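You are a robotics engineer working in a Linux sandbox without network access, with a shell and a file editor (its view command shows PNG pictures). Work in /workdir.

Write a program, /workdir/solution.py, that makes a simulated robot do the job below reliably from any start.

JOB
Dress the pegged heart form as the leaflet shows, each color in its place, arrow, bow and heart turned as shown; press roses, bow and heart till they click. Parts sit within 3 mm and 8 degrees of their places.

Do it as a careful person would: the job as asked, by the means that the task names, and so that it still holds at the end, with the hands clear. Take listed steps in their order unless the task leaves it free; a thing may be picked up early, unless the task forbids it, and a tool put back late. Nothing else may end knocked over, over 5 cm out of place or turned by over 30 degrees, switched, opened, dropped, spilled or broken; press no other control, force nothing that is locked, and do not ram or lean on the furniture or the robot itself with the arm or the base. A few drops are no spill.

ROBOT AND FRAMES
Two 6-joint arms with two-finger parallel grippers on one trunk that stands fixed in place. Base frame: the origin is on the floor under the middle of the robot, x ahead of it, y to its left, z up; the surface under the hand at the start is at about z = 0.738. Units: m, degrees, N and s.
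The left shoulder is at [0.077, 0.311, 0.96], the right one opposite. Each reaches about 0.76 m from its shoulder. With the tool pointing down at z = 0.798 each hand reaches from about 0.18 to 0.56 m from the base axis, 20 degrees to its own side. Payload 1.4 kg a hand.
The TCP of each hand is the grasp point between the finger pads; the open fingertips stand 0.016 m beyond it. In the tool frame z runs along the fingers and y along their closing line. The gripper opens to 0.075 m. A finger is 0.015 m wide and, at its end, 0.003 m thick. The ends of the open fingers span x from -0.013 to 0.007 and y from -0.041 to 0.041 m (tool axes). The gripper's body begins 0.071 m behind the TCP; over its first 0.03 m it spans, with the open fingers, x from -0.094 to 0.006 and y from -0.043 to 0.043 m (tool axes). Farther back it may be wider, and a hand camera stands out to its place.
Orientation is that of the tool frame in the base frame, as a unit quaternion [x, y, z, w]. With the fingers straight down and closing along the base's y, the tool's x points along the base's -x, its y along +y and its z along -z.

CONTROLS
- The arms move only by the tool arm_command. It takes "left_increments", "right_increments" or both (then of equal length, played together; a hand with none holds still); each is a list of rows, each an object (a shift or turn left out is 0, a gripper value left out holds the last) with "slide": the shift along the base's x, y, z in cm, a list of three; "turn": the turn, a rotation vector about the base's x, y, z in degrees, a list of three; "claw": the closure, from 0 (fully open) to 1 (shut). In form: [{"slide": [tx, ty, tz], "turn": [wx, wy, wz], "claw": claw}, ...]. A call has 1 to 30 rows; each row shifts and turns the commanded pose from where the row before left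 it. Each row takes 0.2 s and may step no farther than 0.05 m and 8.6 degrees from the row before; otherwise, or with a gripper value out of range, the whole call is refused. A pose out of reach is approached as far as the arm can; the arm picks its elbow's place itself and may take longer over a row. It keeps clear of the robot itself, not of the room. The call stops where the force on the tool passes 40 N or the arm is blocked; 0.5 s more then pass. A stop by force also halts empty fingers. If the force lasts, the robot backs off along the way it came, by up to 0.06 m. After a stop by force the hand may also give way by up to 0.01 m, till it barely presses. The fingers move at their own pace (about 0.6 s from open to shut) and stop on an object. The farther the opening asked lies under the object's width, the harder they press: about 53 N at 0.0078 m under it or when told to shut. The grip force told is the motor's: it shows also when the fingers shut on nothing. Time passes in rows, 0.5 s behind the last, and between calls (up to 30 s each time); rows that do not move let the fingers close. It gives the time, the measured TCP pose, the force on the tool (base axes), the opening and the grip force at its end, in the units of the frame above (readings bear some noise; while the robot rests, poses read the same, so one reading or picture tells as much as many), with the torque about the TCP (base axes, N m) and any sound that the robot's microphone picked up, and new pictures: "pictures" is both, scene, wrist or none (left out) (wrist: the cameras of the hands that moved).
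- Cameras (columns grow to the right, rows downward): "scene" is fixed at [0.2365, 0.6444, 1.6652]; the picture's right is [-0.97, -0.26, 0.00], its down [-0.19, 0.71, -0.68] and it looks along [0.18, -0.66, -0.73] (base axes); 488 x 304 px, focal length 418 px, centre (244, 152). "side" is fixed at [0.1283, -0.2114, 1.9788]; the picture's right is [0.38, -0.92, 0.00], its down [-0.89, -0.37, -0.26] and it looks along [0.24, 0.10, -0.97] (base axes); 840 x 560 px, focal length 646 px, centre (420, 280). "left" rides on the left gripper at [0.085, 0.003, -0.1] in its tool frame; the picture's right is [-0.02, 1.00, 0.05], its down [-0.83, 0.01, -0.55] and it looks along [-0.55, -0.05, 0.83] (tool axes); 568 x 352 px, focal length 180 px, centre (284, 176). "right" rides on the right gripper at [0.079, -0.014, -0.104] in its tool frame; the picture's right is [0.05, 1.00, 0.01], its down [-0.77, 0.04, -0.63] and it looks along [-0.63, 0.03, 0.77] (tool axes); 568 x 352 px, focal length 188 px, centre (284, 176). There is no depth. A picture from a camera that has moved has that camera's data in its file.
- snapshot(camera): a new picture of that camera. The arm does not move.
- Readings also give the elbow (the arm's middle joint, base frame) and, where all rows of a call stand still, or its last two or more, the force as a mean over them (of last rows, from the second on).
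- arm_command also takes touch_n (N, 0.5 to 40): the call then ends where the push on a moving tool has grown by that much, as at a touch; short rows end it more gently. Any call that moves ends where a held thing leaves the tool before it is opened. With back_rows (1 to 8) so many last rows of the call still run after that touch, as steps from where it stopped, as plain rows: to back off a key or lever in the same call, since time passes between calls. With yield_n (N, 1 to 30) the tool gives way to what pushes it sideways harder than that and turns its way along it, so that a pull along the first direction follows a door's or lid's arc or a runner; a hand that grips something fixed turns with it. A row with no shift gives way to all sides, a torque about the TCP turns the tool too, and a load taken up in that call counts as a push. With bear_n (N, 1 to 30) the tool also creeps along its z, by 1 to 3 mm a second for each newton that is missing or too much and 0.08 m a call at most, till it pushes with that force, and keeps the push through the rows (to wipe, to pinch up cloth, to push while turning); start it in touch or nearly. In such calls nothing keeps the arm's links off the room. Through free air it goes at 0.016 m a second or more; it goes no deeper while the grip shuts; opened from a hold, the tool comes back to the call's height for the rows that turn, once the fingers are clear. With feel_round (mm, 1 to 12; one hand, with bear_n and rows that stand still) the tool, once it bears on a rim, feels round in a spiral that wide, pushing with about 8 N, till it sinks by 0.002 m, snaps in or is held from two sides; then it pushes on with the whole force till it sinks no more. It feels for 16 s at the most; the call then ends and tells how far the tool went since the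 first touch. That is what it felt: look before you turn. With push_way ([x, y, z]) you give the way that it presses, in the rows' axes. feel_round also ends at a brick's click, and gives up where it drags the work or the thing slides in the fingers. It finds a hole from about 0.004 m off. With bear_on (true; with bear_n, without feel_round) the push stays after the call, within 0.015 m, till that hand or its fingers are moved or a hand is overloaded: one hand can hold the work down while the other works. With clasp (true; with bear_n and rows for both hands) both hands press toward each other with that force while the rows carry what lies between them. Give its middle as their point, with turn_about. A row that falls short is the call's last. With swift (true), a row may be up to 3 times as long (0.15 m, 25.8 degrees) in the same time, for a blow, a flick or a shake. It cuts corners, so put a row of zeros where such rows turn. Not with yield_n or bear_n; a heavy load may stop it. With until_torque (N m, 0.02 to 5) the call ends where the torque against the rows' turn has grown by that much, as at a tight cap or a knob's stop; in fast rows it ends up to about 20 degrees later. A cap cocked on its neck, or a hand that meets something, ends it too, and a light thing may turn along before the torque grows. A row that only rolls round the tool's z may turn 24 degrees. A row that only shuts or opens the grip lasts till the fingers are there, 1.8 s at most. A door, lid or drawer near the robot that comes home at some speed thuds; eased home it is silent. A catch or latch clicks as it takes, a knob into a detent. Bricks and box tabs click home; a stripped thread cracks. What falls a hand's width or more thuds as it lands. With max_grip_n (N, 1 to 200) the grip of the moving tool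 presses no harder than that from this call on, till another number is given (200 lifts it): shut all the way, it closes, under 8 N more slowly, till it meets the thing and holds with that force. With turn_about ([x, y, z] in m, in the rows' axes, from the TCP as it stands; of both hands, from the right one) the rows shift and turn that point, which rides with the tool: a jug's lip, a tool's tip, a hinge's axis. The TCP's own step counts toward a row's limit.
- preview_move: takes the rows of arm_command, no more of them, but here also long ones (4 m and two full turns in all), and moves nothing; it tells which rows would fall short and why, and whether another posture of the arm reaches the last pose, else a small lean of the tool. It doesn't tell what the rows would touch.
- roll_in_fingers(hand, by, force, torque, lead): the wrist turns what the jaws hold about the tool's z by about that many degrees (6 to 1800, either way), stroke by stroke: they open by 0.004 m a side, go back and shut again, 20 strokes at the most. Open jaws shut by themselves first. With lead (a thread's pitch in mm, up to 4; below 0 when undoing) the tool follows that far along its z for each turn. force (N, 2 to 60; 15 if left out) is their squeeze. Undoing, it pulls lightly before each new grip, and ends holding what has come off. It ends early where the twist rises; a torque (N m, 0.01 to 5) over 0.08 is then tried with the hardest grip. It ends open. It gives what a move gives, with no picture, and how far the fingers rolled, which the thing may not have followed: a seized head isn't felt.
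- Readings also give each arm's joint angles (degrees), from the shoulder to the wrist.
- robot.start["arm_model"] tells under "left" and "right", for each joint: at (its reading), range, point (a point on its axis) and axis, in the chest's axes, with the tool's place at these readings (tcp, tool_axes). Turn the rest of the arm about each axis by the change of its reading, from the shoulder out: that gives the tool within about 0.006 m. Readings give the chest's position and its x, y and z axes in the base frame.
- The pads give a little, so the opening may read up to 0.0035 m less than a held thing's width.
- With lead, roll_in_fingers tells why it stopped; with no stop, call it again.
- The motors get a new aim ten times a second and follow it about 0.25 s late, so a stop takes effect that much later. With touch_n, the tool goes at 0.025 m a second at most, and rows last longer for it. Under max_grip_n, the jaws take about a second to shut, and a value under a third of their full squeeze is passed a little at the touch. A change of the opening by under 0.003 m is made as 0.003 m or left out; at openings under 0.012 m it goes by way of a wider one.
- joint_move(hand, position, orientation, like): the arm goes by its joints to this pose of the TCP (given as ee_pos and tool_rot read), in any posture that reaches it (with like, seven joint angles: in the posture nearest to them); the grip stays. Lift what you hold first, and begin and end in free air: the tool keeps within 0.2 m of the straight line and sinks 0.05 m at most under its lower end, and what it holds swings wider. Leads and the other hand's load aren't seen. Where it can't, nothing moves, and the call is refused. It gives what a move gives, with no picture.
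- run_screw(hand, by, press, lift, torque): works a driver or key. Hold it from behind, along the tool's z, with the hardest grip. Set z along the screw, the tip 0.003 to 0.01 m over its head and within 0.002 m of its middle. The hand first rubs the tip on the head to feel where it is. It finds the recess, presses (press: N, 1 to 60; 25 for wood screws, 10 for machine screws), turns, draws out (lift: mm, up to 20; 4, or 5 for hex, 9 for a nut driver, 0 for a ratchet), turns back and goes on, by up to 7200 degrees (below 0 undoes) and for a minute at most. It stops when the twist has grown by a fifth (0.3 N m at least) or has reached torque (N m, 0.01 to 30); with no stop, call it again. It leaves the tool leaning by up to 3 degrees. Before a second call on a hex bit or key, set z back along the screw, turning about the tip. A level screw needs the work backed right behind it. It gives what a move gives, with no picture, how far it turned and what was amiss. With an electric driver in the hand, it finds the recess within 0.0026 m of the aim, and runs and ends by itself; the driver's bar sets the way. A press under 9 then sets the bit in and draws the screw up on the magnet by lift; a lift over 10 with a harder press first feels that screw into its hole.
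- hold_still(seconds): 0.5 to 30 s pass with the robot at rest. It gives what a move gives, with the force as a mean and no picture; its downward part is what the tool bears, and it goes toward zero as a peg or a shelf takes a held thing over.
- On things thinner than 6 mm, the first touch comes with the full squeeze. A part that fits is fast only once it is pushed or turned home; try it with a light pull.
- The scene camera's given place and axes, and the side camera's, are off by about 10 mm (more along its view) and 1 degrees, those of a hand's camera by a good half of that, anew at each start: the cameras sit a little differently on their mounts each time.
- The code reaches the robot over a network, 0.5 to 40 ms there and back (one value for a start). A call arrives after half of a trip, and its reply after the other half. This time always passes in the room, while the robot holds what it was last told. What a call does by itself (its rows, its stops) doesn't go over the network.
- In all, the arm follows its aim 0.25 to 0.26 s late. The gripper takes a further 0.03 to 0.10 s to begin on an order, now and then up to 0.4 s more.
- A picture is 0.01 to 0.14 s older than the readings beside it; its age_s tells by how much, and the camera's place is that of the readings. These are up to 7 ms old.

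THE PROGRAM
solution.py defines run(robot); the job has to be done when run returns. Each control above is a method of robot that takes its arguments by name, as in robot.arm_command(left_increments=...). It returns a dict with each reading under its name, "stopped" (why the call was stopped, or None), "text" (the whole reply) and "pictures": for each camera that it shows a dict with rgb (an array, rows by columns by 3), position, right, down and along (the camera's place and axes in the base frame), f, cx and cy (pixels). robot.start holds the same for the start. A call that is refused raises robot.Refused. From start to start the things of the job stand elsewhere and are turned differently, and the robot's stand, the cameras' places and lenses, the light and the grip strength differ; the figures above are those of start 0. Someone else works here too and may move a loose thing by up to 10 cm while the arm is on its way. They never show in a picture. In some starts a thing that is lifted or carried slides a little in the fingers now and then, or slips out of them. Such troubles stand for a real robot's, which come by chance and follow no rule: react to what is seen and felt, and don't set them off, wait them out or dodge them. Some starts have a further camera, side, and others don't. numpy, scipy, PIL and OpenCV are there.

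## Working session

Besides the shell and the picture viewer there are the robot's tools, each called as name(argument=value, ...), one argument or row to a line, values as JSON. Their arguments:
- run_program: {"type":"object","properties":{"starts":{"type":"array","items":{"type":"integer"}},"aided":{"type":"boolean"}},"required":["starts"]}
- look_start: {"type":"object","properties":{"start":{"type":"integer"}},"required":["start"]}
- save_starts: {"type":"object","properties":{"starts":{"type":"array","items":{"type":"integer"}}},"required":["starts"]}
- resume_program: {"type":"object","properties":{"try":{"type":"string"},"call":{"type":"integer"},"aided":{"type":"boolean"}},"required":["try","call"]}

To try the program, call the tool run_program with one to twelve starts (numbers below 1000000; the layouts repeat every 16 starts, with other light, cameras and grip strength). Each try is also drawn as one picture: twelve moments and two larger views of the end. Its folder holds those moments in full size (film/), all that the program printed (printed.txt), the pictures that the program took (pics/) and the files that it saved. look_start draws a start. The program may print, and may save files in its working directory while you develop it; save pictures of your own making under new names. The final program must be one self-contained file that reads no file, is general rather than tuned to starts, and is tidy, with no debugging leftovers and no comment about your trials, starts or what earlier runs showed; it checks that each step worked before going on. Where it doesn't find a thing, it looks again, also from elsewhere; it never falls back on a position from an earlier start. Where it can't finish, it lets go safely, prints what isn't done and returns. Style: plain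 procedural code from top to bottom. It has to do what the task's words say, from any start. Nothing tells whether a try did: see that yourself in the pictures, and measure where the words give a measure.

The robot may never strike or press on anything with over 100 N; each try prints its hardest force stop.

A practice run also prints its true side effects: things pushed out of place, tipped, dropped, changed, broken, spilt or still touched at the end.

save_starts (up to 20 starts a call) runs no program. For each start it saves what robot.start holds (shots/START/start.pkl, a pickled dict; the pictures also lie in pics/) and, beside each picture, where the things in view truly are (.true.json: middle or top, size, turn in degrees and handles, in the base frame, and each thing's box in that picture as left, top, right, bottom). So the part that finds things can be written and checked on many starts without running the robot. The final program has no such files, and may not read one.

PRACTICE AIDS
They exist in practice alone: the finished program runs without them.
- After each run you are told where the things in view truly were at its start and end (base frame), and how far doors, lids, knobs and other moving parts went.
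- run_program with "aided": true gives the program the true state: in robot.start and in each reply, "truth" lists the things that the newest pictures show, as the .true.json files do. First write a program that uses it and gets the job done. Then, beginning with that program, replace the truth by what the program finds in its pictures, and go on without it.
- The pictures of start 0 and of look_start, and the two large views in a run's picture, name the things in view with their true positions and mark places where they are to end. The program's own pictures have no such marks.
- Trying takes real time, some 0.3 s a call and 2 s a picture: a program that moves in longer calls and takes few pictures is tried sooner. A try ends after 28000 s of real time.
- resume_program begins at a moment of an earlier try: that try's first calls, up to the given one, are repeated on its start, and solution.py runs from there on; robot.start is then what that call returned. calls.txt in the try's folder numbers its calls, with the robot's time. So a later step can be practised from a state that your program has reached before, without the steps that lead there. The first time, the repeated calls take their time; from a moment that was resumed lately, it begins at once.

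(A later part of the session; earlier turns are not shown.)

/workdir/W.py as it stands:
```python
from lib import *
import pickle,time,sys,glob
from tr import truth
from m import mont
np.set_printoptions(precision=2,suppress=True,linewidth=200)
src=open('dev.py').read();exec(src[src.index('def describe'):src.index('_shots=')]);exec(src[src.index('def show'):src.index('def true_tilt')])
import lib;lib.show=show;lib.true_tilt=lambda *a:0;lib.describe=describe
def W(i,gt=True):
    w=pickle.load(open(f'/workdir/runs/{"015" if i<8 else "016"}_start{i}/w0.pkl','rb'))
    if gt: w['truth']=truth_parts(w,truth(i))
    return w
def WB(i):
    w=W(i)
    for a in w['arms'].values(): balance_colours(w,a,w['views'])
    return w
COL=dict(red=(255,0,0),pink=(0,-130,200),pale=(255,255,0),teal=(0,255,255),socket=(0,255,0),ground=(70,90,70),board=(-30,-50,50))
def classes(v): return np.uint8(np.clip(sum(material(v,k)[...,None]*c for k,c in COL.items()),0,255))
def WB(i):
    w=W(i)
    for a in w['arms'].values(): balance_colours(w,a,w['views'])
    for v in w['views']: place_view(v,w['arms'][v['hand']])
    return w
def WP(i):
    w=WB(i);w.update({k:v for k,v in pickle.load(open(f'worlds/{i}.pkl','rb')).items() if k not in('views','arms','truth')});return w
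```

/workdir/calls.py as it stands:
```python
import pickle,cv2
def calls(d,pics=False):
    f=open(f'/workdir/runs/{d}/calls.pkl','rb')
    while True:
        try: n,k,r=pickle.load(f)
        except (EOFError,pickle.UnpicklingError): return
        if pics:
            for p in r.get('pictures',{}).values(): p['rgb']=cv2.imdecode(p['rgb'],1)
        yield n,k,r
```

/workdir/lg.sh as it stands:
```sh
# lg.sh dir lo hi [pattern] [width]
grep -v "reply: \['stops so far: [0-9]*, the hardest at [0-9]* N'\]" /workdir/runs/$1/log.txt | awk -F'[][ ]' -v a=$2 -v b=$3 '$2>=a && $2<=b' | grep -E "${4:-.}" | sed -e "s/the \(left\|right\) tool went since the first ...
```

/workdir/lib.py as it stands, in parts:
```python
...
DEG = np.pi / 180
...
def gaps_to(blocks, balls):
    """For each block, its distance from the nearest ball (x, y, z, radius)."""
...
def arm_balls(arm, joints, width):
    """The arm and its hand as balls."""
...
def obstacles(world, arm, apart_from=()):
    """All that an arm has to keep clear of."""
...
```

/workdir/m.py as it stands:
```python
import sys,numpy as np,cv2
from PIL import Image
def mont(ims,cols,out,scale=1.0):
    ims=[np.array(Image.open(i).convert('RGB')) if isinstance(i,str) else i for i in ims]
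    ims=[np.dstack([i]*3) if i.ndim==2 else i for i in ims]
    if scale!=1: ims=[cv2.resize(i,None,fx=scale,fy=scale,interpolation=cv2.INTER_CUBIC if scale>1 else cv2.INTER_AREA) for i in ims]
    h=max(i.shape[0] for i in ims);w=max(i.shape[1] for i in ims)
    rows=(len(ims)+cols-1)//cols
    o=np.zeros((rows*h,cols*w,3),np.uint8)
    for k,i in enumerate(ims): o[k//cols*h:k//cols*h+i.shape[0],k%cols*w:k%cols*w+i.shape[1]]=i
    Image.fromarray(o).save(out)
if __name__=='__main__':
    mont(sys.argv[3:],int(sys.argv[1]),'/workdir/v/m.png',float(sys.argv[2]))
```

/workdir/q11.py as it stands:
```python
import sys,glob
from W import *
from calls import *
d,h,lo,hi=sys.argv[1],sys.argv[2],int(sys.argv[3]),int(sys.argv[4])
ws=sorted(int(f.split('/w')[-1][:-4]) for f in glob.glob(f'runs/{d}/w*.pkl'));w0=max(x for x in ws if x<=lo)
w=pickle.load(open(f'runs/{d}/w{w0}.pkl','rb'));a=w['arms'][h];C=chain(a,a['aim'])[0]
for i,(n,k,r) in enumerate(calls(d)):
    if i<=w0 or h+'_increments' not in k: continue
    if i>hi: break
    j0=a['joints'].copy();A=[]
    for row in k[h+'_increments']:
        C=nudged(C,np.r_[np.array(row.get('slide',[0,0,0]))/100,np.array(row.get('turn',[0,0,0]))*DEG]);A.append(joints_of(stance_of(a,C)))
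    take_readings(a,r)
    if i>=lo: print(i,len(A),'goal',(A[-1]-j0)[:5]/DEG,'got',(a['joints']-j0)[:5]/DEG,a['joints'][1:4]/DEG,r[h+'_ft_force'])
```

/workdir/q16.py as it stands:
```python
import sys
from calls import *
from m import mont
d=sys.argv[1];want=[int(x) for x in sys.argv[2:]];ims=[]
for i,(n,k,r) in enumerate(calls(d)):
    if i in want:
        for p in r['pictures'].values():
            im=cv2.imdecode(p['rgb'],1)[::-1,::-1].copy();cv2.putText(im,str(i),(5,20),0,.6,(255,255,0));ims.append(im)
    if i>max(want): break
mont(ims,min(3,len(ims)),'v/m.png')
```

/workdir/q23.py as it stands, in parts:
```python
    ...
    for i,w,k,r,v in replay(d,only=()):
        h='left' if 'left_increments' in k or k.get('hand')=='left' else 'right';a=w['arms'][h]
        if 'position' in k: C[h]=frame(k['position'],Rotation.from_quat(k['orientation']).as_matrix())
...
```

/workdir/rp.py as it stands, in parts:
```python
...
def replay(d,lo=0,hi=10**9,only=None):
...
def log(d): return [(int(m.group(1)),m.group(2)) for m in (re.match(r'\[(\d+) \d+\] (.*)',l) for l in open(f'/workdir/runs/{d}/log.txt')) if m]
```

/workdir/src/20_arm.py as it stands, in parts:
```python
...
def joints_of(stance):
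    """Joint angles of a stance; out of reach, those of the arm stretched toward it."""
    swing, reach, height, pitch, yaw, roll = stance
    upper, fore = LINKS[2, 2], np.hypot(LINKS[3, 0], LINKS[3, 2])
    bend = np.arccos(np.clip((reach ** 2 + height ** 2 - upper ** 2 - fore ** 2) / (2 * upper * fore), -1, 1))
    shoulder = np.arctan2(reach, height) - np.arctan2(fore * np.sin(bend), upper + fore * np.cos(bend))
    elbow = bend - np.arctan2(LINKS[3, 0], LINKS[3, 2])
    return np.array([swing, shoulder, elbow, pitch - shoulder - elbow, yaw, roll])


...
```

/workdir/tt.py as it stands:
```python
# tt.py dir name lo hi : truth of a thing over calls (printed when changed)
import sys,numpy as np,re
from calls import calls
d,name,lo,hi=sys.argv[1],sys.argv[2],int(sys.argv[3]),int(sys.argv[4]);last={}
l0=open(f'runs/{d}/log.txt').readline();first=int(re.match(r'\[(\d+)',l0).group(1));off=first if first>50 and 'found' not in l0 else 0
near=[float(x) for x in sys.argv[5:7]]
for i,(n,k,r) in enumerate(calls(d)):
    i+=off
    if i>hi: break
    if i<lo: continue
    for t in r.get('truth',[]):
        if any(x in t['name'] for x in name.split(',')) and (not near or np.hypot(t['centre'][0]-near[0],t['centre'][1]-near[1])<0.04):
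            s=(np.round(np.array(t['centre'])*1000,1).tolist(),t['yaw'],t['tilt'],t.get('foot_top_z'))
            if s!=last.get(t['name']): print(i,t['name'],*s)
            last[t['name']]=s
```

View /workdir/v/m.png

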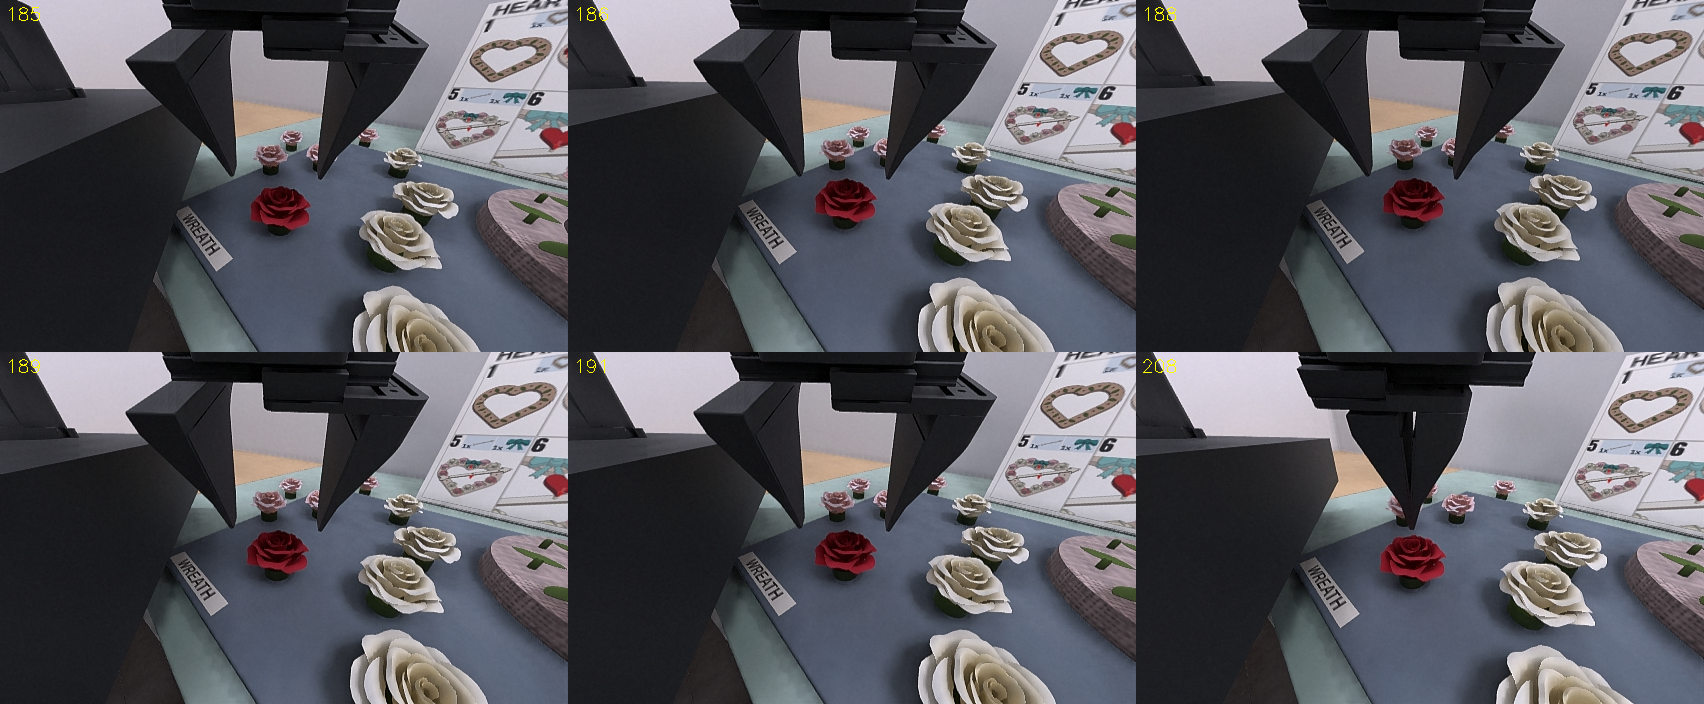

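```bash
cd /workdir && grep -h -o "out of reach.*" runs/02*/log.txt runs/01*/log.txt| sed -e 's/[0-9.]\+/N/g' | cut -c1-110| sort | uniq -c | sort -rn | head; grep -c "out of reach" runs/02*/log.txt; cat > q30.py <<'E'
from rp import *
for d in sys.argv[1:]:
  seen=set()
  L=[n for n,l in log(d) if 'out of reach' in l]
  if not L: continue
  for i,w,k,r,v in replay(d,hi=min(max(L),min(L)+300),only=()):
    if 'out of reach' in r['text']:
        h='left' if 'left_increments' in k else 'right';a=w['arms'][h]
        key=tuple(np.round(a['pose'][:3,3]*50))
        if key in seen: continue
        seen.add(key)
        B=arm_balls(a,a['joints'],a['width']);bl=obstacles(w,a)[1:2];g=np.array([gaps_to(bl,b[None])[0] for b in B])
        print(d,i,h,a['pose'][:3,3]*100,a['joints']/DEG,'finger',g[:100].min().round(3),'palm',g[100:114].min().round(3),g[100:114].argmin(),'limbs',g[114:].round(3)*100)
        print('    ',[l for l in r['text'].split('\n') if 'out of reach' in l][0][:400])
E
python3 q30.py 021_start8 021_start10 021_start3 021_start13 021_start6 2>&1 | cut -c1-330 | head -40
```

```text
    299 out of reach, approached as far as the arm can: row N (row N: the arm can't take that pose from this posture; 
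    181 out of reach, approached as far as the arm can: row N (row N: the arm would meet the robot's body; short by N 
     15 out of reach, approached as far as the arm can: row N (row N: joint N at its end (N is at the shoulder); short
      2 out of reach, approached as far as the arm can: row N (row N: the arm is stretched; short by N m and N degrees
runs/020_start0/log.txt:0
runs/020_start1/log.txt:0
runs/020_start2/log.txt:0
runs/020_start4/log.txt:0
runs/020_start5/log.txt:1
runs/020_start7/log.txt:1
runs/020_start8/log.txt:0
runs/020_start9/log.txt:0
runs/021_start1/log.txt:0
runs/021_start10/log.txt:10
runs/021_start13/log.txt:2
runs/021_start3/log.txt:3
runs/021_start6/log.txt:0
runs/021_start8/log.txt:153
021_start8 186 right [23.82 21.44 82.37] [ 73.01  54.49 -29.91 -54.7    1.32  -3.61] finger 0.009 palm 0.022 13 limbs [15.3 19.1 17.9 16.8 15.7 14.7]
     right hand out of reach, approached as far as the arm can: row 2 (row 2: the arm would meet the robot's body; short by 0.006 m and 0.0 degrees)
021_start8 263 right [23.62 20.96 83.58] [ 72.5   54.33 -32.79 -49.81   7.6   11.  ] finger 0.014 palm 0.042 2 limbs [15.3 19.2 18.3 17.5 16.7 16.2]
     right hand out of reach, approached as far as the arm can: row 10 (row 10: the arm would meet the robot's body; short by 0.003 m and 0.0 degrees)
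021_start8 419 right [23.85 21.22 83.77] [ 72.35  53.9  -32.22 -51.02   7.61  10.8 ] finger 0.016 palm 0.045 2 limbs [15.5 19.4 18.5 17.6 16.9 16.3]
     right hand out of reach, approached as far as the arm can: row 12 (row 12: the arm would meet the robot's body; short by 0.011 m and 0.0 degrees)
021_start10 287 right [22.25  8.11 79.75] [ 61.62  43.84  -3.26 -37.6   26.32  98.6 ] finger 0.014 palm 0.028 8 limbs [18.1 22.8 20.1 17.6 15.6 14.1]
     right hand out of reach, approached as far as the arm can: row 1 (row 1: the arm would meet the robot's body; short by 0.005 m and 0.0 degrees)
021_start10 446 left [17.72 -3.23 80.28] [-58.11  40.52   7.39 -41.41 -16.28  57.51] finger -0.003 palm 0.033 2 limbs [18.9 23.9 20.4 17.4 14.8 13.1]
     left hand out of reach, approached as far as the arm can: row 2 (row 2: the arm would meet the robot's body; short by 0.007 m and 0.0 degrees)
021_start3 169 left [22.34 -9.62 79.64] [-66.68  34.73  12.12 -69.79 -10.57 -27.21] finger 0.009 palm 0.007 0 limbs [20.1 25.5 22.1 18.6 15.3 12.3]
     left hand out of reach, approached as far as the arm can: row 3 (row 3: the arm would meet the robot's body; short by 0.0 m and 0.0 degrees)
021_start13 205 right [ 19.73 -45.91  81.65] [-70.88  28.58  31.9  -36.71  17.72 -32.6 ] finger -0.001 palm 0.044 0 limbs [21.2 27.  22.7 19.1 16.8 16.1]
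     right hand out of reach, approached as far as the arm can: row 1 (row 1: the arm would meet the robot's body; short by 0.009 m and 1.0 degrees)
```

```bash
cd /workdir && ./lg.sh 021_start3 0 2000 '=====|MISHAP|GONE|width|LOWERED|set down|pressed' | head -70; echo;  ./lg.sh 021_start6 0 2000 '=====|MISHAP|GONE|width|LOWERED|set down|pressed' | head -40
```

```text
[90 170] ===== red rose [52.99 27.46] L tilt35>35 roll2>2 =1.5
[112 236] LOWERED 0 [ 1.34 -4.31 11.68 -6.52 -2.11 -0.86] [-0.6 0.8 2.4]
[125 256] ===== red rose [28.76 9.79] R tilt25>25 roll-14>-14 =1.3
[146 304] ===== red rose [28.47 26.47] L tilt20>20 roll80>-28 =2.6
[171 365] LOWERED 0 [-0.57 -2.38 -0.87 -1.81 -1.47 0.41] [-0.2 0.4 4.7]
[175 368] pressed 20 [ 1.7 -0.5 -0.7] True
[178 373] ===== cream rose [24.3 17.47] R tilt25>25 roll15>15 =0.8
[197 414] ===== cream rose [45.41 24.41] L tilt20>20 roll2>2 =0.6
[218 455] ===== cream rose [43.68 16.8 ] L tilt20>20 roll16>2 =0.7
[241 495] ===== cream rose [58.18 11.67] L tilt25>25 roll2>-60 =1.5
[256 539] LOWERED 0 [ 1.35 -2.24 13.43 -1. 2.69 0.54] [0.1 1.1 4. ]
[265 553] ===== pink rose [34.92 10.28] R tilt20>20 roll15>45 =1.0
[281 604] LOWERED 0 [ 2.66 1.04 12.08 1.89 0.71 0.38] [ 0.8 -0.8 4.2]
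[292 621] ===== pink rose [51.73 16.92] L tilt25>25 roll2>-13 =0.9
[312 662] ===== pink rose [37.55 15.37] L tilt25>25 roll2>16 =0.8
[340 715] ===== relay pink rose [38.84 36.32] L tilt48>-48 roll74>41 =5.9 [37.12 24.25] 84.0
[350 752] set down [-1.59 0.42 -0.23 0.65 0.33 -0.58] [1. 0.2 0.7]
[360 775] ===== relay pink rose [35.94 24.67] R tilt48>-51 roll0>40 =4.2 [ 35.59 -47.59] 6.0
[376 828] MISHAP the arm was blocked
[381 841] set down [-2.3 -2.56 -2.72 -0.84 0.33 0.03] [-0.4 -1.3 0. ]
[461 996] ===== relay pink rose [35.94 23.93] R tilt48>-8 roll-6>-66 =2.0 [27.29 9. ] 6.0
[474 1034] set down [-2.38 -3.85 -2.34 -1.01 0.29 0.24] [-1.2 -1.8 0.1]
[476 1037] ===== pink rose [26.54 8.95] R tilt20>20 roll0>-60 =1.2
[492 1083] LOWERED 0 [-1.7 3.21 2.78 4.89 1.21 2.45] [-0.1 0.7 1.6]
[500 1110] LOWERED 1 [-2.65 2.66 2.79 5.3 1.55 2.03] [-0.3 1.1 2. ]
[510 1140] LOWERED 2 [1.76 4.59 3.52 8.75 0.8 2.79] [0.4 0.7 1.9]
[520 1170] LOWERED 3 [-2.65 6.56 -0.94 3.24 2.09 1.64] [-0.7 0.9 3.7]
[528 1196] LOWERED 4 [1.21 5.33 3.25 6.85 1.78 2.86] [0. 1.1 2.2]
[536 1223] LOWERED 5 [1.2 5.57 2.71 7.26 1.12 1.71] [0. 0.4 0.1]
[544 1250] LOWERED 6 [-0.32 7.15 1.16 7.46 1.65 2.09] [-0.3 0.9 0.6]
[557 1284] LOWERED 7 [1.4 7.16 2.47 6.91 1.19 1.76] [-0.2 1.1 1. ]
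[557 1284] MISHAP the pink rose does not go home
[561 1294] set down [-0.44 -4.43 1.43 -0.91 0.22 -0.34] [-0.7 -1.4 1.6]
[637 1435] MISHAP no way to take the pink rose
[705 1574] MISHAP no way to take the pink rose
[775 1719] MISHAP no way to take the pink rose
[845 1857] MISHAP no way to take the pink rose
[909 1985] MISHAP no way to take the pink rose

[90 170] ===== red rose [46.56 15.13] R tilt35>35 roll-5>-5 =1.4
[110 224] ===== red rose [51.94 28.63] L tilt20>20 roll-45>29 =0.9
[128 261] ===== red rose [50.06 33.68] L tilt25>25 roll-0>0 =0.8
[146 297] ===== cream rose [27.5 14.6] R tilt35>35 roll-5>-19 =1.5
[164 338] ===== cream rose [61.71 19.97] L tilt30>30 roll-0>-0 =1.2
[185 384] ===== cream rose [37.36 21.31] R tilt35>35 roll-5>-34 =1.7
[208 429] ===== cream rose [54.47 19.54] L tilt20>20 roll-60>-60 =1.5
[226 464] ===== pink rose [42.62 10.02] R tilt45>45 roll-18>37 =4.3
[250 514] ===== pink rose [54.85 13.33] L tilt45>45 roll-0>-13 =2.3
[272 556] ===== pink rose [24.8 26.58] R tilt35>35 roll-5>-34 =1.7
[297 608] ===== pink rose [44.54 23.75] L tilt25>25 roll-0>29 =0.8
[320 648] ===== arrow [ 61.88 -45.56] R tilt22>20 roll71>-84 w17 x-48 bank-9 =9.1
[340 733] LOWERED 0 [ 0.54 0.34 -0.59 0.81 -1.4 -0.3 ] [1.1 1.1 0.2]
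[342 737] ===== bow [ 62.29 -29.7 ] R tilt24>24 roll64>63 w22 x-1 bank-15 =15.9
[362 798] LOWERED 0 [-0.46 -1.13 10.24 -2.3 1.14 -0.81] [-1.1 -0.4 4.2]
[375 831] LOWERED 1 [ 2.45 1.04 9.99 -1.39 -0.45 -1.52] [-1.2 0. 4. ]
[383 858] LOWERED 2 [-1.77 -2.94 10.69 -2.74 0.72 0.24] [-1.4 -0.2 4.9]
[393 887] LOWERED 3 [ 2.18 0.63 10.26 -0.87 -0.26 -1.36] [-1.2 -0.2 4.2]
[400 912] LOWERED 4 [ 0.23 0.81 9.49 -1.8 0.72 -1.63] [-2.2 -0.2 3.3]
[411 943] LOWERED 5 [-0.92 -3.21 11.88 -2.84 0.77 -0.38] [-2.7 -0.9 3.6]
[420 971] LOWERED 6 [ 0.99 0.85 10.82 -1.25 0.28 -1.35] [-0.3 -0.3 3.4]
[427 996] LOWERED 7 [-0.07 -2.32 11.6 -2.13 0.43 0.33] [-0.4 -0.9 4.3]
[427 996] MISHAP the bow does not go home
[432 1006] set down [-4.57 -2.43 4.98 -0.12 1.19 -0.4 ] [-1.4 -0.9 5.1]
[484 1096] ===== bow [ 62.78 -30.26] R tilt24>24 roll51>62 w22 x-1 bank-15 =15.7
[493 1128] MISHAP the bow sits askew in the fingers
[498 1137] set down [-4.68 2.13 5.19 0.36 0.56 8.81] [-1. -1. 3.8]
[550 1224] ===== bow [ 62.45 -30.6 ] R tilt24>24 roll54>62 w22 x-1 bank-15 =15.7
[559 1255] MISHAP the bow sits askew in the fingers
[564 1264] set down [-4.37 1.3 4.06 -0.01 0.68 7.07] [-0.9 -0.3 4.6]
[620 1357] ===== bow [ 62.39 -30.9 ] R tilt24>24 roll55>62 w22 x-1 bank-15 =15.7
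[630 1389] MISHAP the bow sits askew in the fingers
[635 1398] set down [-6.31 0.96 5.14 0.17 0.72 7.91] [ 1.4 -0.3 4.1]
[689 1490] ===== bow [ 62.05 -30.96] R tilt24>24 roll56>62 w22 x-1 bank-15 =15.7
[699 1521] MISHAP the bow sits askew in the fingers
[704 1530] set down [-6.59 -0.34 3.98 0. 0.8 6.7 ] [-0.2 -0.4 1.9]
[762 1627] ===== bow [ 61.66 -31.53] R tilt24>24 roll56>62 w22 x-1 bank-15 =15.7
[772 1662] MISHAP the bow sits askew in the fingers
[777 1671] set down [-5.51 1.07 4.46 0.62 0.44 7.6 ] [ 0.8 -1.5 2.7]
[829 1759] ===== bow [ 61.79 -31.46] R tilt24>24 roll56>62 w22 x-1 bank-15 =15.7
```

```bash
cd /workdir && ./lg.sh 021_start6 342 384 'grip|form|before|lowered|felt|LOW|steer|reply' 200;  ./lg.sh 021_start6 484 493 'grip|form|before|lowered|felt|LOW|steer|reply' 200;  python3 tt.py 021_start6 bow,form 342 500 | head -50; rm -f v/m.png; python3 q16.py 021_start6 344 345 346 347 348 349 350 351 352 353 354 362 375 493
```

```text
[351 764] steered 4 [0. 0.28 0. 0.49 0.2 0.12]
[352 766] grip [-0.36 0. -0.26] 0.8113 [ 1.13 0.69 -0.42 -0. -0.34 0.57] 0.6186 slide 1.061 0.0218 true tilt 3 yaw -98.0 mine 0.2
[355 772] grip [-1.22 -0.44 -0.87] 0.6143 [-1.39 1.99 -1.8 -0. 0.41 5.79] 0.4181 slide 5.4929 0.0211 true tilt 9 yaw -76.0 mine 0.5
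[355 772] form [ 1.16 -3.99 -1.19 0.2 -0.1 -0.45] 0.8976
[356 774] grip [-0. -0.99 -0.01] 0.5535 [-1.24 0.7 0.39 -0. 0.93 0.69] 0.4268 slide 1.3303 0.0211 true tilt 9 yaw -83.0 mine 0.3
[356 774] form [-0.75 1.44 -0.35 0.57 -0.33 0.02] 0.8792
[356 774] before [-2.07 -0.04 15.46 -0.5 0.65 0.67]
[358 777] steered 2 [0. 0.24 0. 0.56 0.71 0.41]
[359 778] lowered [-1.86 -0.77 -7.94] 0.0126 [-1.3 0.2 2.3]
[360 796] reply: [' [0.001, 0.001, 0.0]']
[360 796] felt [-0.03 3.22 -1.67] 0
[362 798] grip [-0.02 -0.66 -0.02] 0.5443 [-1.66 0.85 0.75 -0. 1.08 1.02] 0.4076 slide 1.6022 0.0211 true tilt 9 yaw -85.0 mine 1.0
[362 798] form [-0.94 2.42 -1.96 0.61 -0.27 0.29] 0.8758
[362 798] LOWERED 0 [-0.46 -1.13 10.24 -2.3 1.14 -0.81] [-1.1 -0.4 4.2]
[363 799] grip [ 0.09 -0.98 0.04] 0.5514 [-1.04 -0.24 0.67 -0. 0.22 -0.36] 0.4454 slide 0.373 0.0211 true tilt 9 yaw -84.0 mine 0.8
[363 799] form [-0.28 -0.46 -1.67 0.57 -0.16 -0.21] 0.8822
[363 799] before [-5.2 -1.04 9.67 -0.88 0.91 0.08]
[371 810] steered 7 [0. 0.66 0. 3.41 0.34 0.08]
[372 812] lowered [ 0.2 0.08 -2.73] 0.0101 [0. 0.4 1.3]
[373 830] reply: [' [0.001, 0.0009, 0.0]']
[373 830] felt [ 1.56 1.19 -2.58] 0
[375 831] grip [ 0.21 -1.2 0.14] 0.5353 [-1.31 0.43 0.91 -0. 0.32 0.54] 0.4034 slide 0.7424 0.0211 true tilt 10 yaw -86.0 mine 1.0
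[375 831] form [ 0.3 0.53 -2.04 0.62 -0.17 0.16] 0.8521
[375 831] LOWERED 1 [ 2.45 1.04 9.99 -1.39 -0.45 -1.52] [-1.2 0. 4. ]
[376 833] grip [ 0.09 -0.98 0.05] 0.5445 [-0.91 -0.52 0.71 -0. -0.03 -0.76] 0.4025 slide 0.8809 0.0211 true tilt 9 yaw -85.0 mine 0.5
[376 833] form [ 0.36 -0.91 -1.67 0.47 -0.26 -0.13] 0.8739
[376 833] before [-2.82 0.77 9.7 -0.43 0.74 -0.08]
[379 837] steered 3 [0. 0.53 0. 0.12 0.66 0.01]
[380 839] lowered [-2.7 -1.13 -8.7 ] 0.0135 [-7.1 -3.2 4.5]
[381 856] reply: [' [0.0008, 0.001, 0.0001]']
[381 856] felt [ 0.55 1.35 -1.15] 0
[383 858] grip [ 0.21 -1. 0.13] 0.5349 [-2.84 1.01 1.8 -0. 1.12 1.49] 0.3786 slide 1.924 0.0211 true tilt 9 yaw -86.0 mine 1.1
[383 858] form [-0.3 1.02 -2.34 0.61 -0.19 0.22] 0.8584
[383 858] LOWERED 2 [-1.77 -2.94 10.69 -2.74 0.72 0.24] [-1.4 -0.2 4.9]
[384 859] grip [ 0.31 -1.13 0.19] 0.5107 [-1.95 -0.15 1.41 -0. 0.21 -0.09] 0.3951 slide 0.4331 0.0211 true tilt 9 yaw -86.0 mine 0.8
[384 859] form [ 0.07 -0.4 -1.99 0.49 -0.18 -0.12] 0.8498
[384 859] before [-4.21 -0.94 9.3 -0.8 0.9 0.3 ]
[484 1096] form again 0.2221 [-0.19 -0.12 0. 0. 0. -0. ]
[489 1120] steered 1 [0. 0.47 0. 0.43 0.33 0.03]
[490 1122] grip [-0.34 1.34 -0.26] 0.8683 [-0.42 0.81 -0.04 0. 0.43 -1.05] 0.796 slide 1.6677 0.0226 true tilt 0 yaw -111.0 mine 0.4
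[493 1128] grip [-0.61 -0.73 -0.45] 0.6079 [-1.38 -2.05 -3.62 -0. 0.5 -1.36] 0.2206 slide 5.7175 0.021 true tilt 10 yaw -75.0 mine 0.5
342 pegged heart form [504.0, -92.0, 757.0] -75.0 0 [0.741, 0.773]
342 ribbon bow [609.0, -300.0, 750.0] -97.0 0 [0.734, 0.766]
352 ribbon bow [610.0, -299.0, 752.0] -98.0 3 [0.735, 0.769]
353 ribbon bow [608.0, -299.0, 779.0] -98.0 8 [0.76, 0.798]
355 ribbon bow [590.0, -61.0, 819.0] -76.0 9 [0.8, 0.838]
356 ribbon bow [592.0, -67.0, 786.0] -83.0 9 [0.768, 0.805]
357 ribbon bow [595.0, -66.0, 788.0] -83.0 9 [0.769, 0.807]
358 ribbon bow [595.0, -67.0, 788.0] -83.0 9 [0.769, 0.807]
359 ribbon bow [594.0, -67.0, 780.0] -83.0 9 [0.762, 0.799]
360 ribbon bow [595.0, -67.0, 780.0] -85.0 9 [0.761, 0.8]
363 ribbon bow [590.0, -68.0, 781.0] -84.0 9 [0.762, 0.799]
364 ribbon bow [595.0, -66.0, 785.0] -84.0 10 [0.766, 0.804]
367 ribbon bow [597.0, -66.0, 785.0] -84.0 10 [0.766, 0.805]
368 ribbon bow [595.0, -67.0, 785.0] -84.0 10 [0.765, 0.804]
369 ribbon bow [597.0, -66.0, 785.0] -84.0 10 [0.766, 0.805]
370 ribbon bow [594.0, -67.0, 784.0] -84.0 10 [0.765, 0.803]
371 ribbon bow [596.0, -66.0, 785.0] -84.0 10 [0.766, 0.804]
372 ribbon bow [596.0, -66.0, 782.0] -84.0 10 [0.763, 0.801]
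373 ribbon bow [597.0, -66.0, 781.0] -86.0 10 [0.761, 0.8]
374 ribbon bow [598.0, -66.0, 781.0] -86.0 10 [0.761, 0.8]
376 ribbon bow [592.0, -67.0, 781.0] -85.0 9 [0.762, 0.8]
377 ribbon bow [597.0, -66.0, 791.0] -84.0 10 [0.77, 0.812]
378 ribbon bow [598.0, -67.0, 793.0] -85.0 11 [0.774, 0.812]
379 ribbon bow [596.0, -68.0, 788.0] -85.0 10 [0.769, 0.807]
380 ribbon bow [594.0, -69.0, 780.0] -85.0 9 [0.761, 0.8]
381 ribbon bow [595.0, -68.0, 780.0] -86.0 9 [0.761, 0.8]
384 ribbon bow [592.0, -68.0, 780.0] -86.0 9 [0.761, 0.799]
385 ribbon bow [603.0, -65.0, 791.0] -86.0 11 [0.769, 0.814]
386 ribbon bow [599.0, -66.0, 790.0] -86.0 11 [0.77, 0.809]
387 ribbon bow [597.0, -67.0, 783.0] -86.0 10 [0.764, 0.802]
389 ribbon bow [598.0, -66.0, 784.0] -86.0 10 [0.764, 0.803]
390 ribbon bow [598.0, -67.0, 781.0] -86.0 10 [0.761, 0.8]
391 ribbon bow [599.0, -66.0, 781.0] -88.0 10 [0.762, 0.8]
394 ribbon bow [592.0, -66.0, 780.0] -86.0 9 [0.761, 0.799]
395 ribbon bow [595.0, -65.0, 789.0] -86.0 10 [0.769, 0.808]
396 ribbon bow [599.0, -66.0, 790.0] -87.0 11 [0.77, 0.809]
397 ribbon bow [596.0, -67.0, 781.0] -87.0 10 [0.762, 0.8]
398 ribbon bow [597.0, -67.0, 780.0] -88.0 9 [0.761, 0.8]
401 ribbon bow [592.0, -68.0, 780.0] -87.0 9 [0.761, 0.799]
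402 ribbon bow [596.0, -66.0, 786.0] -86.0 10 [0.767, 0.805]
403 ribbon bow [597.0, -66.0, 786.0] -86.0 10 [0.767, 0.805]
404 ribbon bow [598.0, -66.0, 786.0] -86.0 10 [0.767, 0.805]
405 ribbon bow [597.0, -66.0, 786.0] -87.0 10 [0.767, 0.805]
407 ribbon bow [598.0, -67.0, 786.0] -87.0 10 [0.767, 0.805]
408 ribbon bow [596.0, -68.0, 781.0] -87.0 10 [0.761, 0.8]
409 pegged heart form [505.0, -91.0, 757.0] -75.0 0 [0.741, 0.773]
409 ribbon bow [597.0, -67.0, 781.0] -88.0 10 [0.761, 0.8]
412 ribbon bow [594.0, -67.0, 780.0] -88.0 9 [0.761, 0.799]
413 ribbon bow [597.0, -65.0, 784.0] -87.0 10 [0.764, 0.803]
414 ribbon bow [600.0, -65.0, 784.0] -86.0 11 [0.763, 0.805]
```

View /workdir/v/m.png

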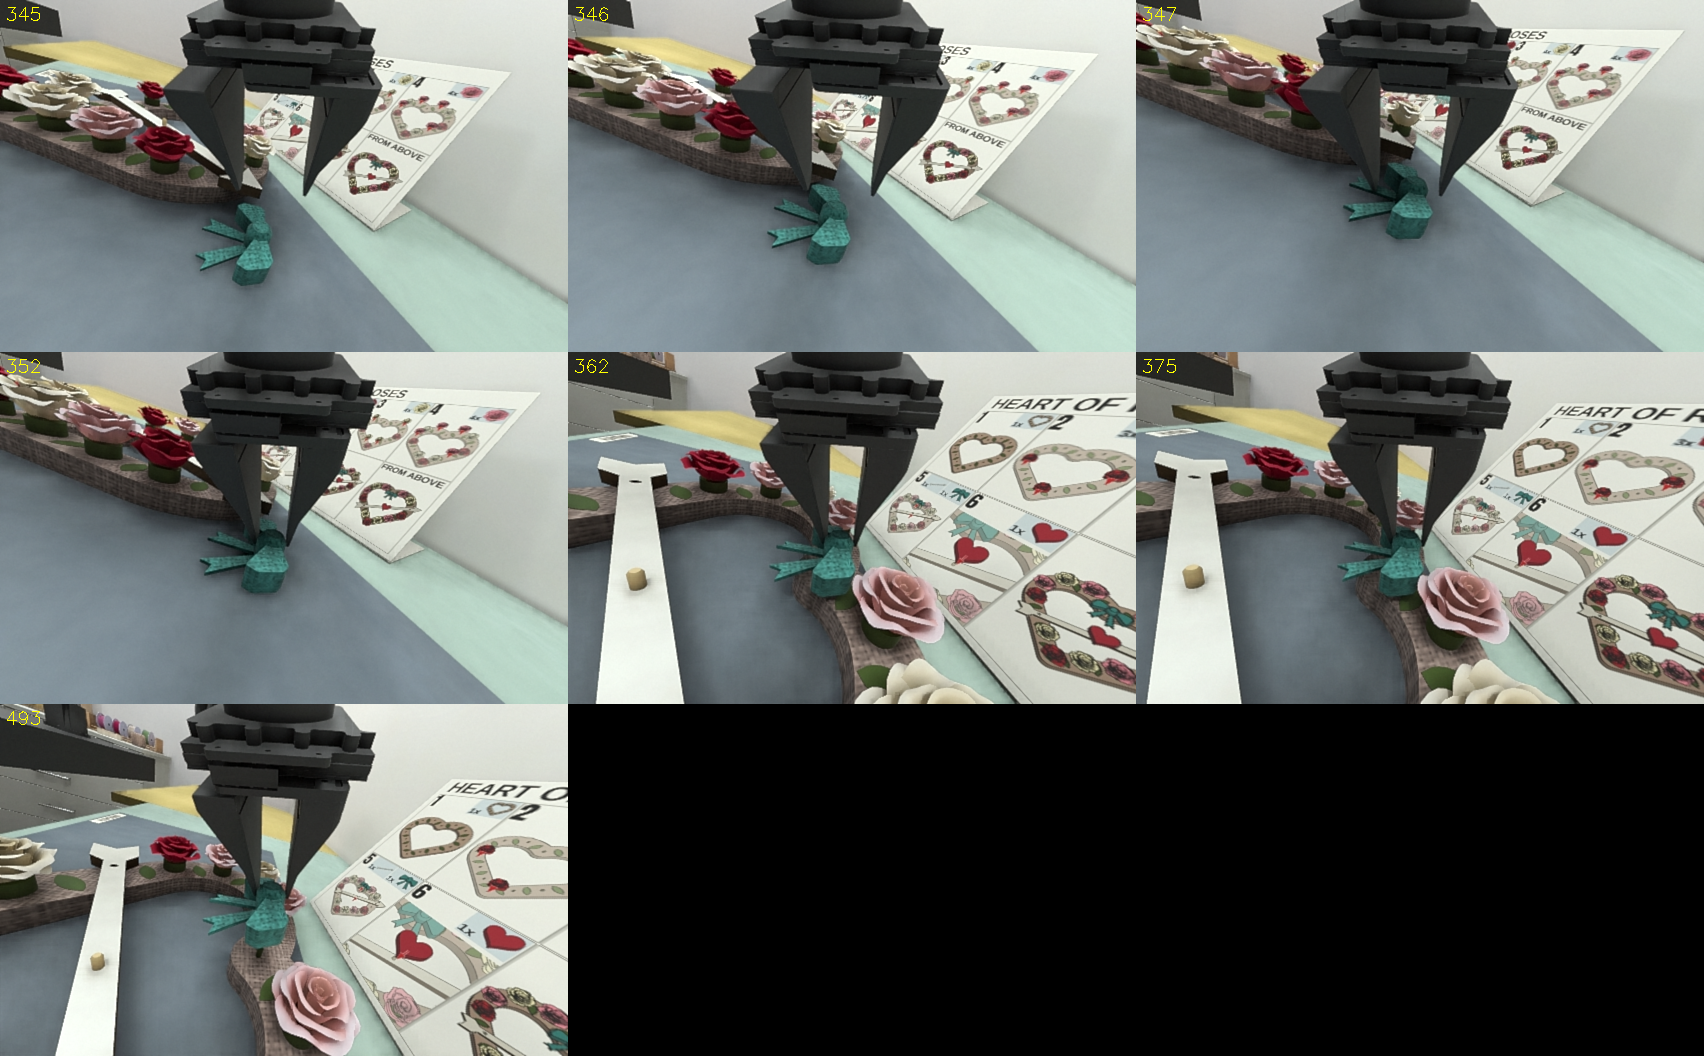

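```bash
cd /workdir && python3 q11.py 021_start1 left 284 288; python3 tt.py 021_start1 'pink rose' 284 292 0.42 -0.02; echo; ./lg.sh 021_start3 360 381 '.' 250; python3 q11.py 021_start3 right 372 377; echo; ./lg.sh 021_start3 476 501;  python3 tt.py 021_start3 'pink rose,form' 484 501 | tail -20; rm -f v/m.png; python3 q16.py 021_start3 486 487 488 492 493 494 500
```

```text
284 5 goal [ 0.34 -5.29 -0.34  4.85  0.06] got [ 0.15 -4.28 -0.9   4.7   0.03] [ 52.72 -12.92 -84.93] [0.2, 0.6, -1.2]
286 11 goal [-22.17 -22.38  33.88  -4.98  -2.37] got [-22.32 -21.33  33.8   -4.89  -2.42] [ 31.4   20.88 -89.81] [0.8, 0.4, -0.3]
287 8 goal [ 0.15  4.62  2.09 -7.74  0.06] got [ 0.04  5.12  1.76 -6.33  0.12] [ 36.52  22.64 -96.14] [-3.1, 1.3, 3.9]

[360 775] rose [(0, np.float64(0.39)), (30, np.float64(0.45)), (62, np.float64(0.9)), (105, np.float64(0.93)), (148, np.float64(0.69)), (180, np.float64(0.26)), (62, np.float64(0.92)), (105, np.float64(0.96))]
[360 775] found cream rose [35.94 24.67 78.11] 61 105 1.1099
[360 775] pinkness 1.0442
[360 775] ===== relay pink rose [35.94 24.67] R tilt48>-51 roll0>40 =4.2 [ 35.59 -47.59] 6.0
[365 807] sight [ 4.16 -3.55 -0.38] 0.6956 [ 7.8 -2. 0.08 -4.62] 0.6735
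[366 809] sight [-2.98 1.9 0.74] 0.6958 [-3.91 0.33 -0.41 -0.76] 0.4725
[367 810] sight [-1.79 0.91 1.15] 0.6535 [-0.7 2.06 -1.14 -0.41] 0.6092
[367 810] down [ 1.27 -5.41 -5.5 -0.66 0.3 0.05]
[369 813] steered 2 [0. 0.2 0. 0.31 0.04 0. ]
[370 815] grip [0.04 0.06 0.37] 0.5784 [ 0.59 0.01 -2.15 0. -0.01 -0. ] 0.7069 slide 2.3499 0.0444 true tilt 90 yaw -32.0 mine 105.0
[374 825] grip [ 0.61 0.06 -0.06] 0.9826 [-0.37 1.83 0.89 -0. 0.04 -0. ] 0.6379 slide 2.1595 0.0444 true tilt 9 yaw -51.0 mine 5.9
[375 827] reply: ['the right forearm leant on something, up to 20 N', 'stops so far: 1', 'the arm was blocked
[376 828] reply: ['stops so far: 1']
[376 828] MISHAP the arm was blocked
[377 830] reply: ['stops so far: 1']
[378 830] reply: ['stops so far: 1']
[379 837] reply: ['stops so far: 1']
[380 839] reply: ['stops so far: 1']
[380 839] grip [0.03 1.45 0.75] 0.6311 [ 1.75 0.84 0.32 -0. -0.04 0. ] 0.6949 slide 0.9003 0.0444 true tilt 89 yaw -31.0 mine 104.1
[381 841] reply: ['stops so far: 1']
[381 841] set down [-2.3 -2.56 -2.72 -0.84 0.33 0.03] [-0.4 -1.3 0. ]
373 30 goal [-70.42   7.72  -8.67  88.81 -39.14] got [-70.65   7.81  -9.32  89.6  -38.32] [ 57.06 -15.31  -4.58] [0.1, -0.3, 0.6]
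374 5 goal [ 0.45  2.78  0.2  -4.95 -0.44] got [ 0.1   4.43  0.11 -4.91  0.03] [ 61.49 -15.2   -9.49] [-0.3, 0.2, -1.1]
375 8 goal [ 0.35  3.95 -0.61 -4.93 -0.47] got [-0.04  3.37 -2.56 -3.32 -0.3 ] [ 64.85 -17.76 -12.81] [1.4, 0.2, -0.5]
377 6 goal [ 0.5  -4.98  2.67  3.22 -0.05] got [ 0.05 -5.45  0.67  4.43  0.2 ] [ 59.41 -17.09  -8.38] [-1.1, -0.8, 0.0]

[476 1037] reply: ['stops so far: 1']
[476 1037] sight [-4.74 -1.17 -0.19] 0.748 [-7.89 -0.76 -0.12 0.28] 0.1467
[476 1037] ===== pink rose [26.54 8.95] R tilt20>20 roll0>-60 =1.2
[477 1038] reply: ['stops so far: 1']
[478 1043] reply: ['stops so far: 1']
[478 1043] sight [-6.01 -1.36 -0.34] 0.3401 [-8.14 -3.94 -0.54 0.76] 0.2062
[479 1045] reply: ['stops so far: 1']
[479 1045] sight [-1.88 1.57 0.33] 0.3213 [ 0.52 2.12 -0.81 -0.39] 0.26
[480 1047] reply: ['stops so far: 1']
[480 1047] sight [-1.15 0.71 0.23] 0.2341 [ 2.42 -0.16 0.42 1.27] 0.2523
[480 1047] down [ 0.9 -4.9 -2.37 -0.36 0.39 -0.15]
[481 1048] reply: ['stops so far: 1']
[481 1048] steered 1 [0. 0.66 0. 0.19 0.78 0. ]
[482 1050] reply: ['stops so far: 1']
[482 1050] grip [-0.67 0.98 -0.41] 0.4337 [-0.12 1.57 0.6 0. 0.01 -0. ] 0.1839 slide 2.036 0.0449 true tilt 62 yaw -105.0 mine 0.0
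[483 1052] reply: ['stops so far: 1']
[484 1052] reply: ['stops so far: 1']
[485 1057] reply: ['stops so far: 1']
[485 1057] grip [-1.8 2.1 -1.12] 0.6191 [ 0.94 0.04 -0.01 -0. 0. 0. ] 0.2841 slide 0.722 0.0449 true tilt 63 yaw 179.0 mine 0.5
[485 1057] form [0.6 1.96 0.69 0.22 0.02 0.08] 0.9676
[486 1059] reply: ['stops so far: 1']
[486 1059] grip [ 0.93 -0.63 0.62] 0.7406 [ 4.43 0.84 0.32 -0. -0.06 0. ] 0.2921 slide 3.7365 0.0449 true tilt 63 yaw 179.0 mine 0.4
[486 1059] form [ 0.18 -0.13 0.65 0.25 -0.03 -0.23] 0.9497
[486 1059] before [ 1.21 -0.89 16.95 -0.44 0.34 0.3 ]
[487 1061] reply: ['stops so far: 1']
[488 1062] reply: ['stops so far: 1']
[488 1062] steered 2 [0. 0.62 0. 0.53 0.17 0. ]
[489 1064] reply: ['stops so far: 1']
[489 1064] lowered [ -3.44 -3.65 -12.92] 0.0138 [-3.4 -2.7 1.1]
[490 1082] reply: [' [0.0004, 0.0013, -0.0018]', 'stops so far: 1']
[490 1082] felt [ 0.9 1.58 -4.86] 0
[491 1082] reply: ['stops so far: 1']
[492 1083] reply: ['stops so far: 1']
[492 1083] grip [-1.12 1.47 -0.61] 0.5424 [ 1.7 0.47 -0.71 0. 0.01 -0. ] 0.2529 slide 0.6766 0.0449 true tilt 57 yaw -180.0 mine 5.1
[492 1083] form [ 0.9 -1.93 -0.58 0.07 -0.01 -0.22] 0.9355
[492 1083] LOWERED 0 [-1.7 3.21 2.78 4.89 1.21 2.45] [-0.1 0.7 1.6]
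[493 1085] reply: ['stops so far: 1']
[493 1085] grip [ 1.37 -0.49 0.97] 0.7569 [ 2.57 0.58 -0.72 -0. -0.05 0. ] 0.2759 slide 1.2629 0.0449 true tilt 62 yaw 178.0 mine 0.5
[493 1085] form [-0.34 1.65 0.65 0.27 -0.04 0.19] 0.9409
[493 1085] before [ 0.81 -1.04 16.88 0.16 0.29 -0.29]
[494 1086] reply: ['stops so far: 1']
[495 1088] reply: ['stops so far: 1']
[496 1089] reply: ['stops so far: 1']
[496 1089] steered 3 [0. 0.62 0. 0.84 0.77 0. ]
[497 1091] reply: ['stops so far: 1']
[497 1091] lowered [ -3.54 -3.7 -13.05] 0.0137 [-1.2 -0.8 0.9]
[498 1108] reply: [' [0.0004, 0.0013, -0.0018]', 'stops so far: 1']
[498 1108] felt [ 0.12 1.59 -4.78] 0
[499 1109] reply: ['stops so far: 1']
[500 1110] reply: ['stops so far: 1']
[500 1110] grip [-1.17 1.46 -0.63] 0.5706 [ 1.19 0.35 0.03 0. -0.02 -0. ] 0.2414 slide 0.9812 0.0449 true tilt 57 yaw 180.0 mine 5.5
[500 1110] form [ 0.59 -1.8 -0.66 0.03 -0.02 -0.24] 0.9305
[500 1110] LOWERED 1 [-2.65 2.66 2.79 5.3 1.55 2.03] [-0.3 1.1 2. ]
[501 1112] reply: ['stops so far: 1']
[501 1112] grip [ 1.22 -0.51 0.86] 0.7082 [ 2.56 0.85 -0.8 -0. -0.03 0. ] 0.2907 slide 1.3341 0.0449 true tilt 62 yaw 178.0 mine 0.4
[501 1112] form [-0.37 1.44 0.46 0.24 0.01 0.28] 0.9474
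[501 1112] before [-1.5 -2.72 17. -0.03 0.34 -0.28]
484 pegged heart form [356.0, -92.0, 764.0] -89.0 0 [0.749, 0.779]
```

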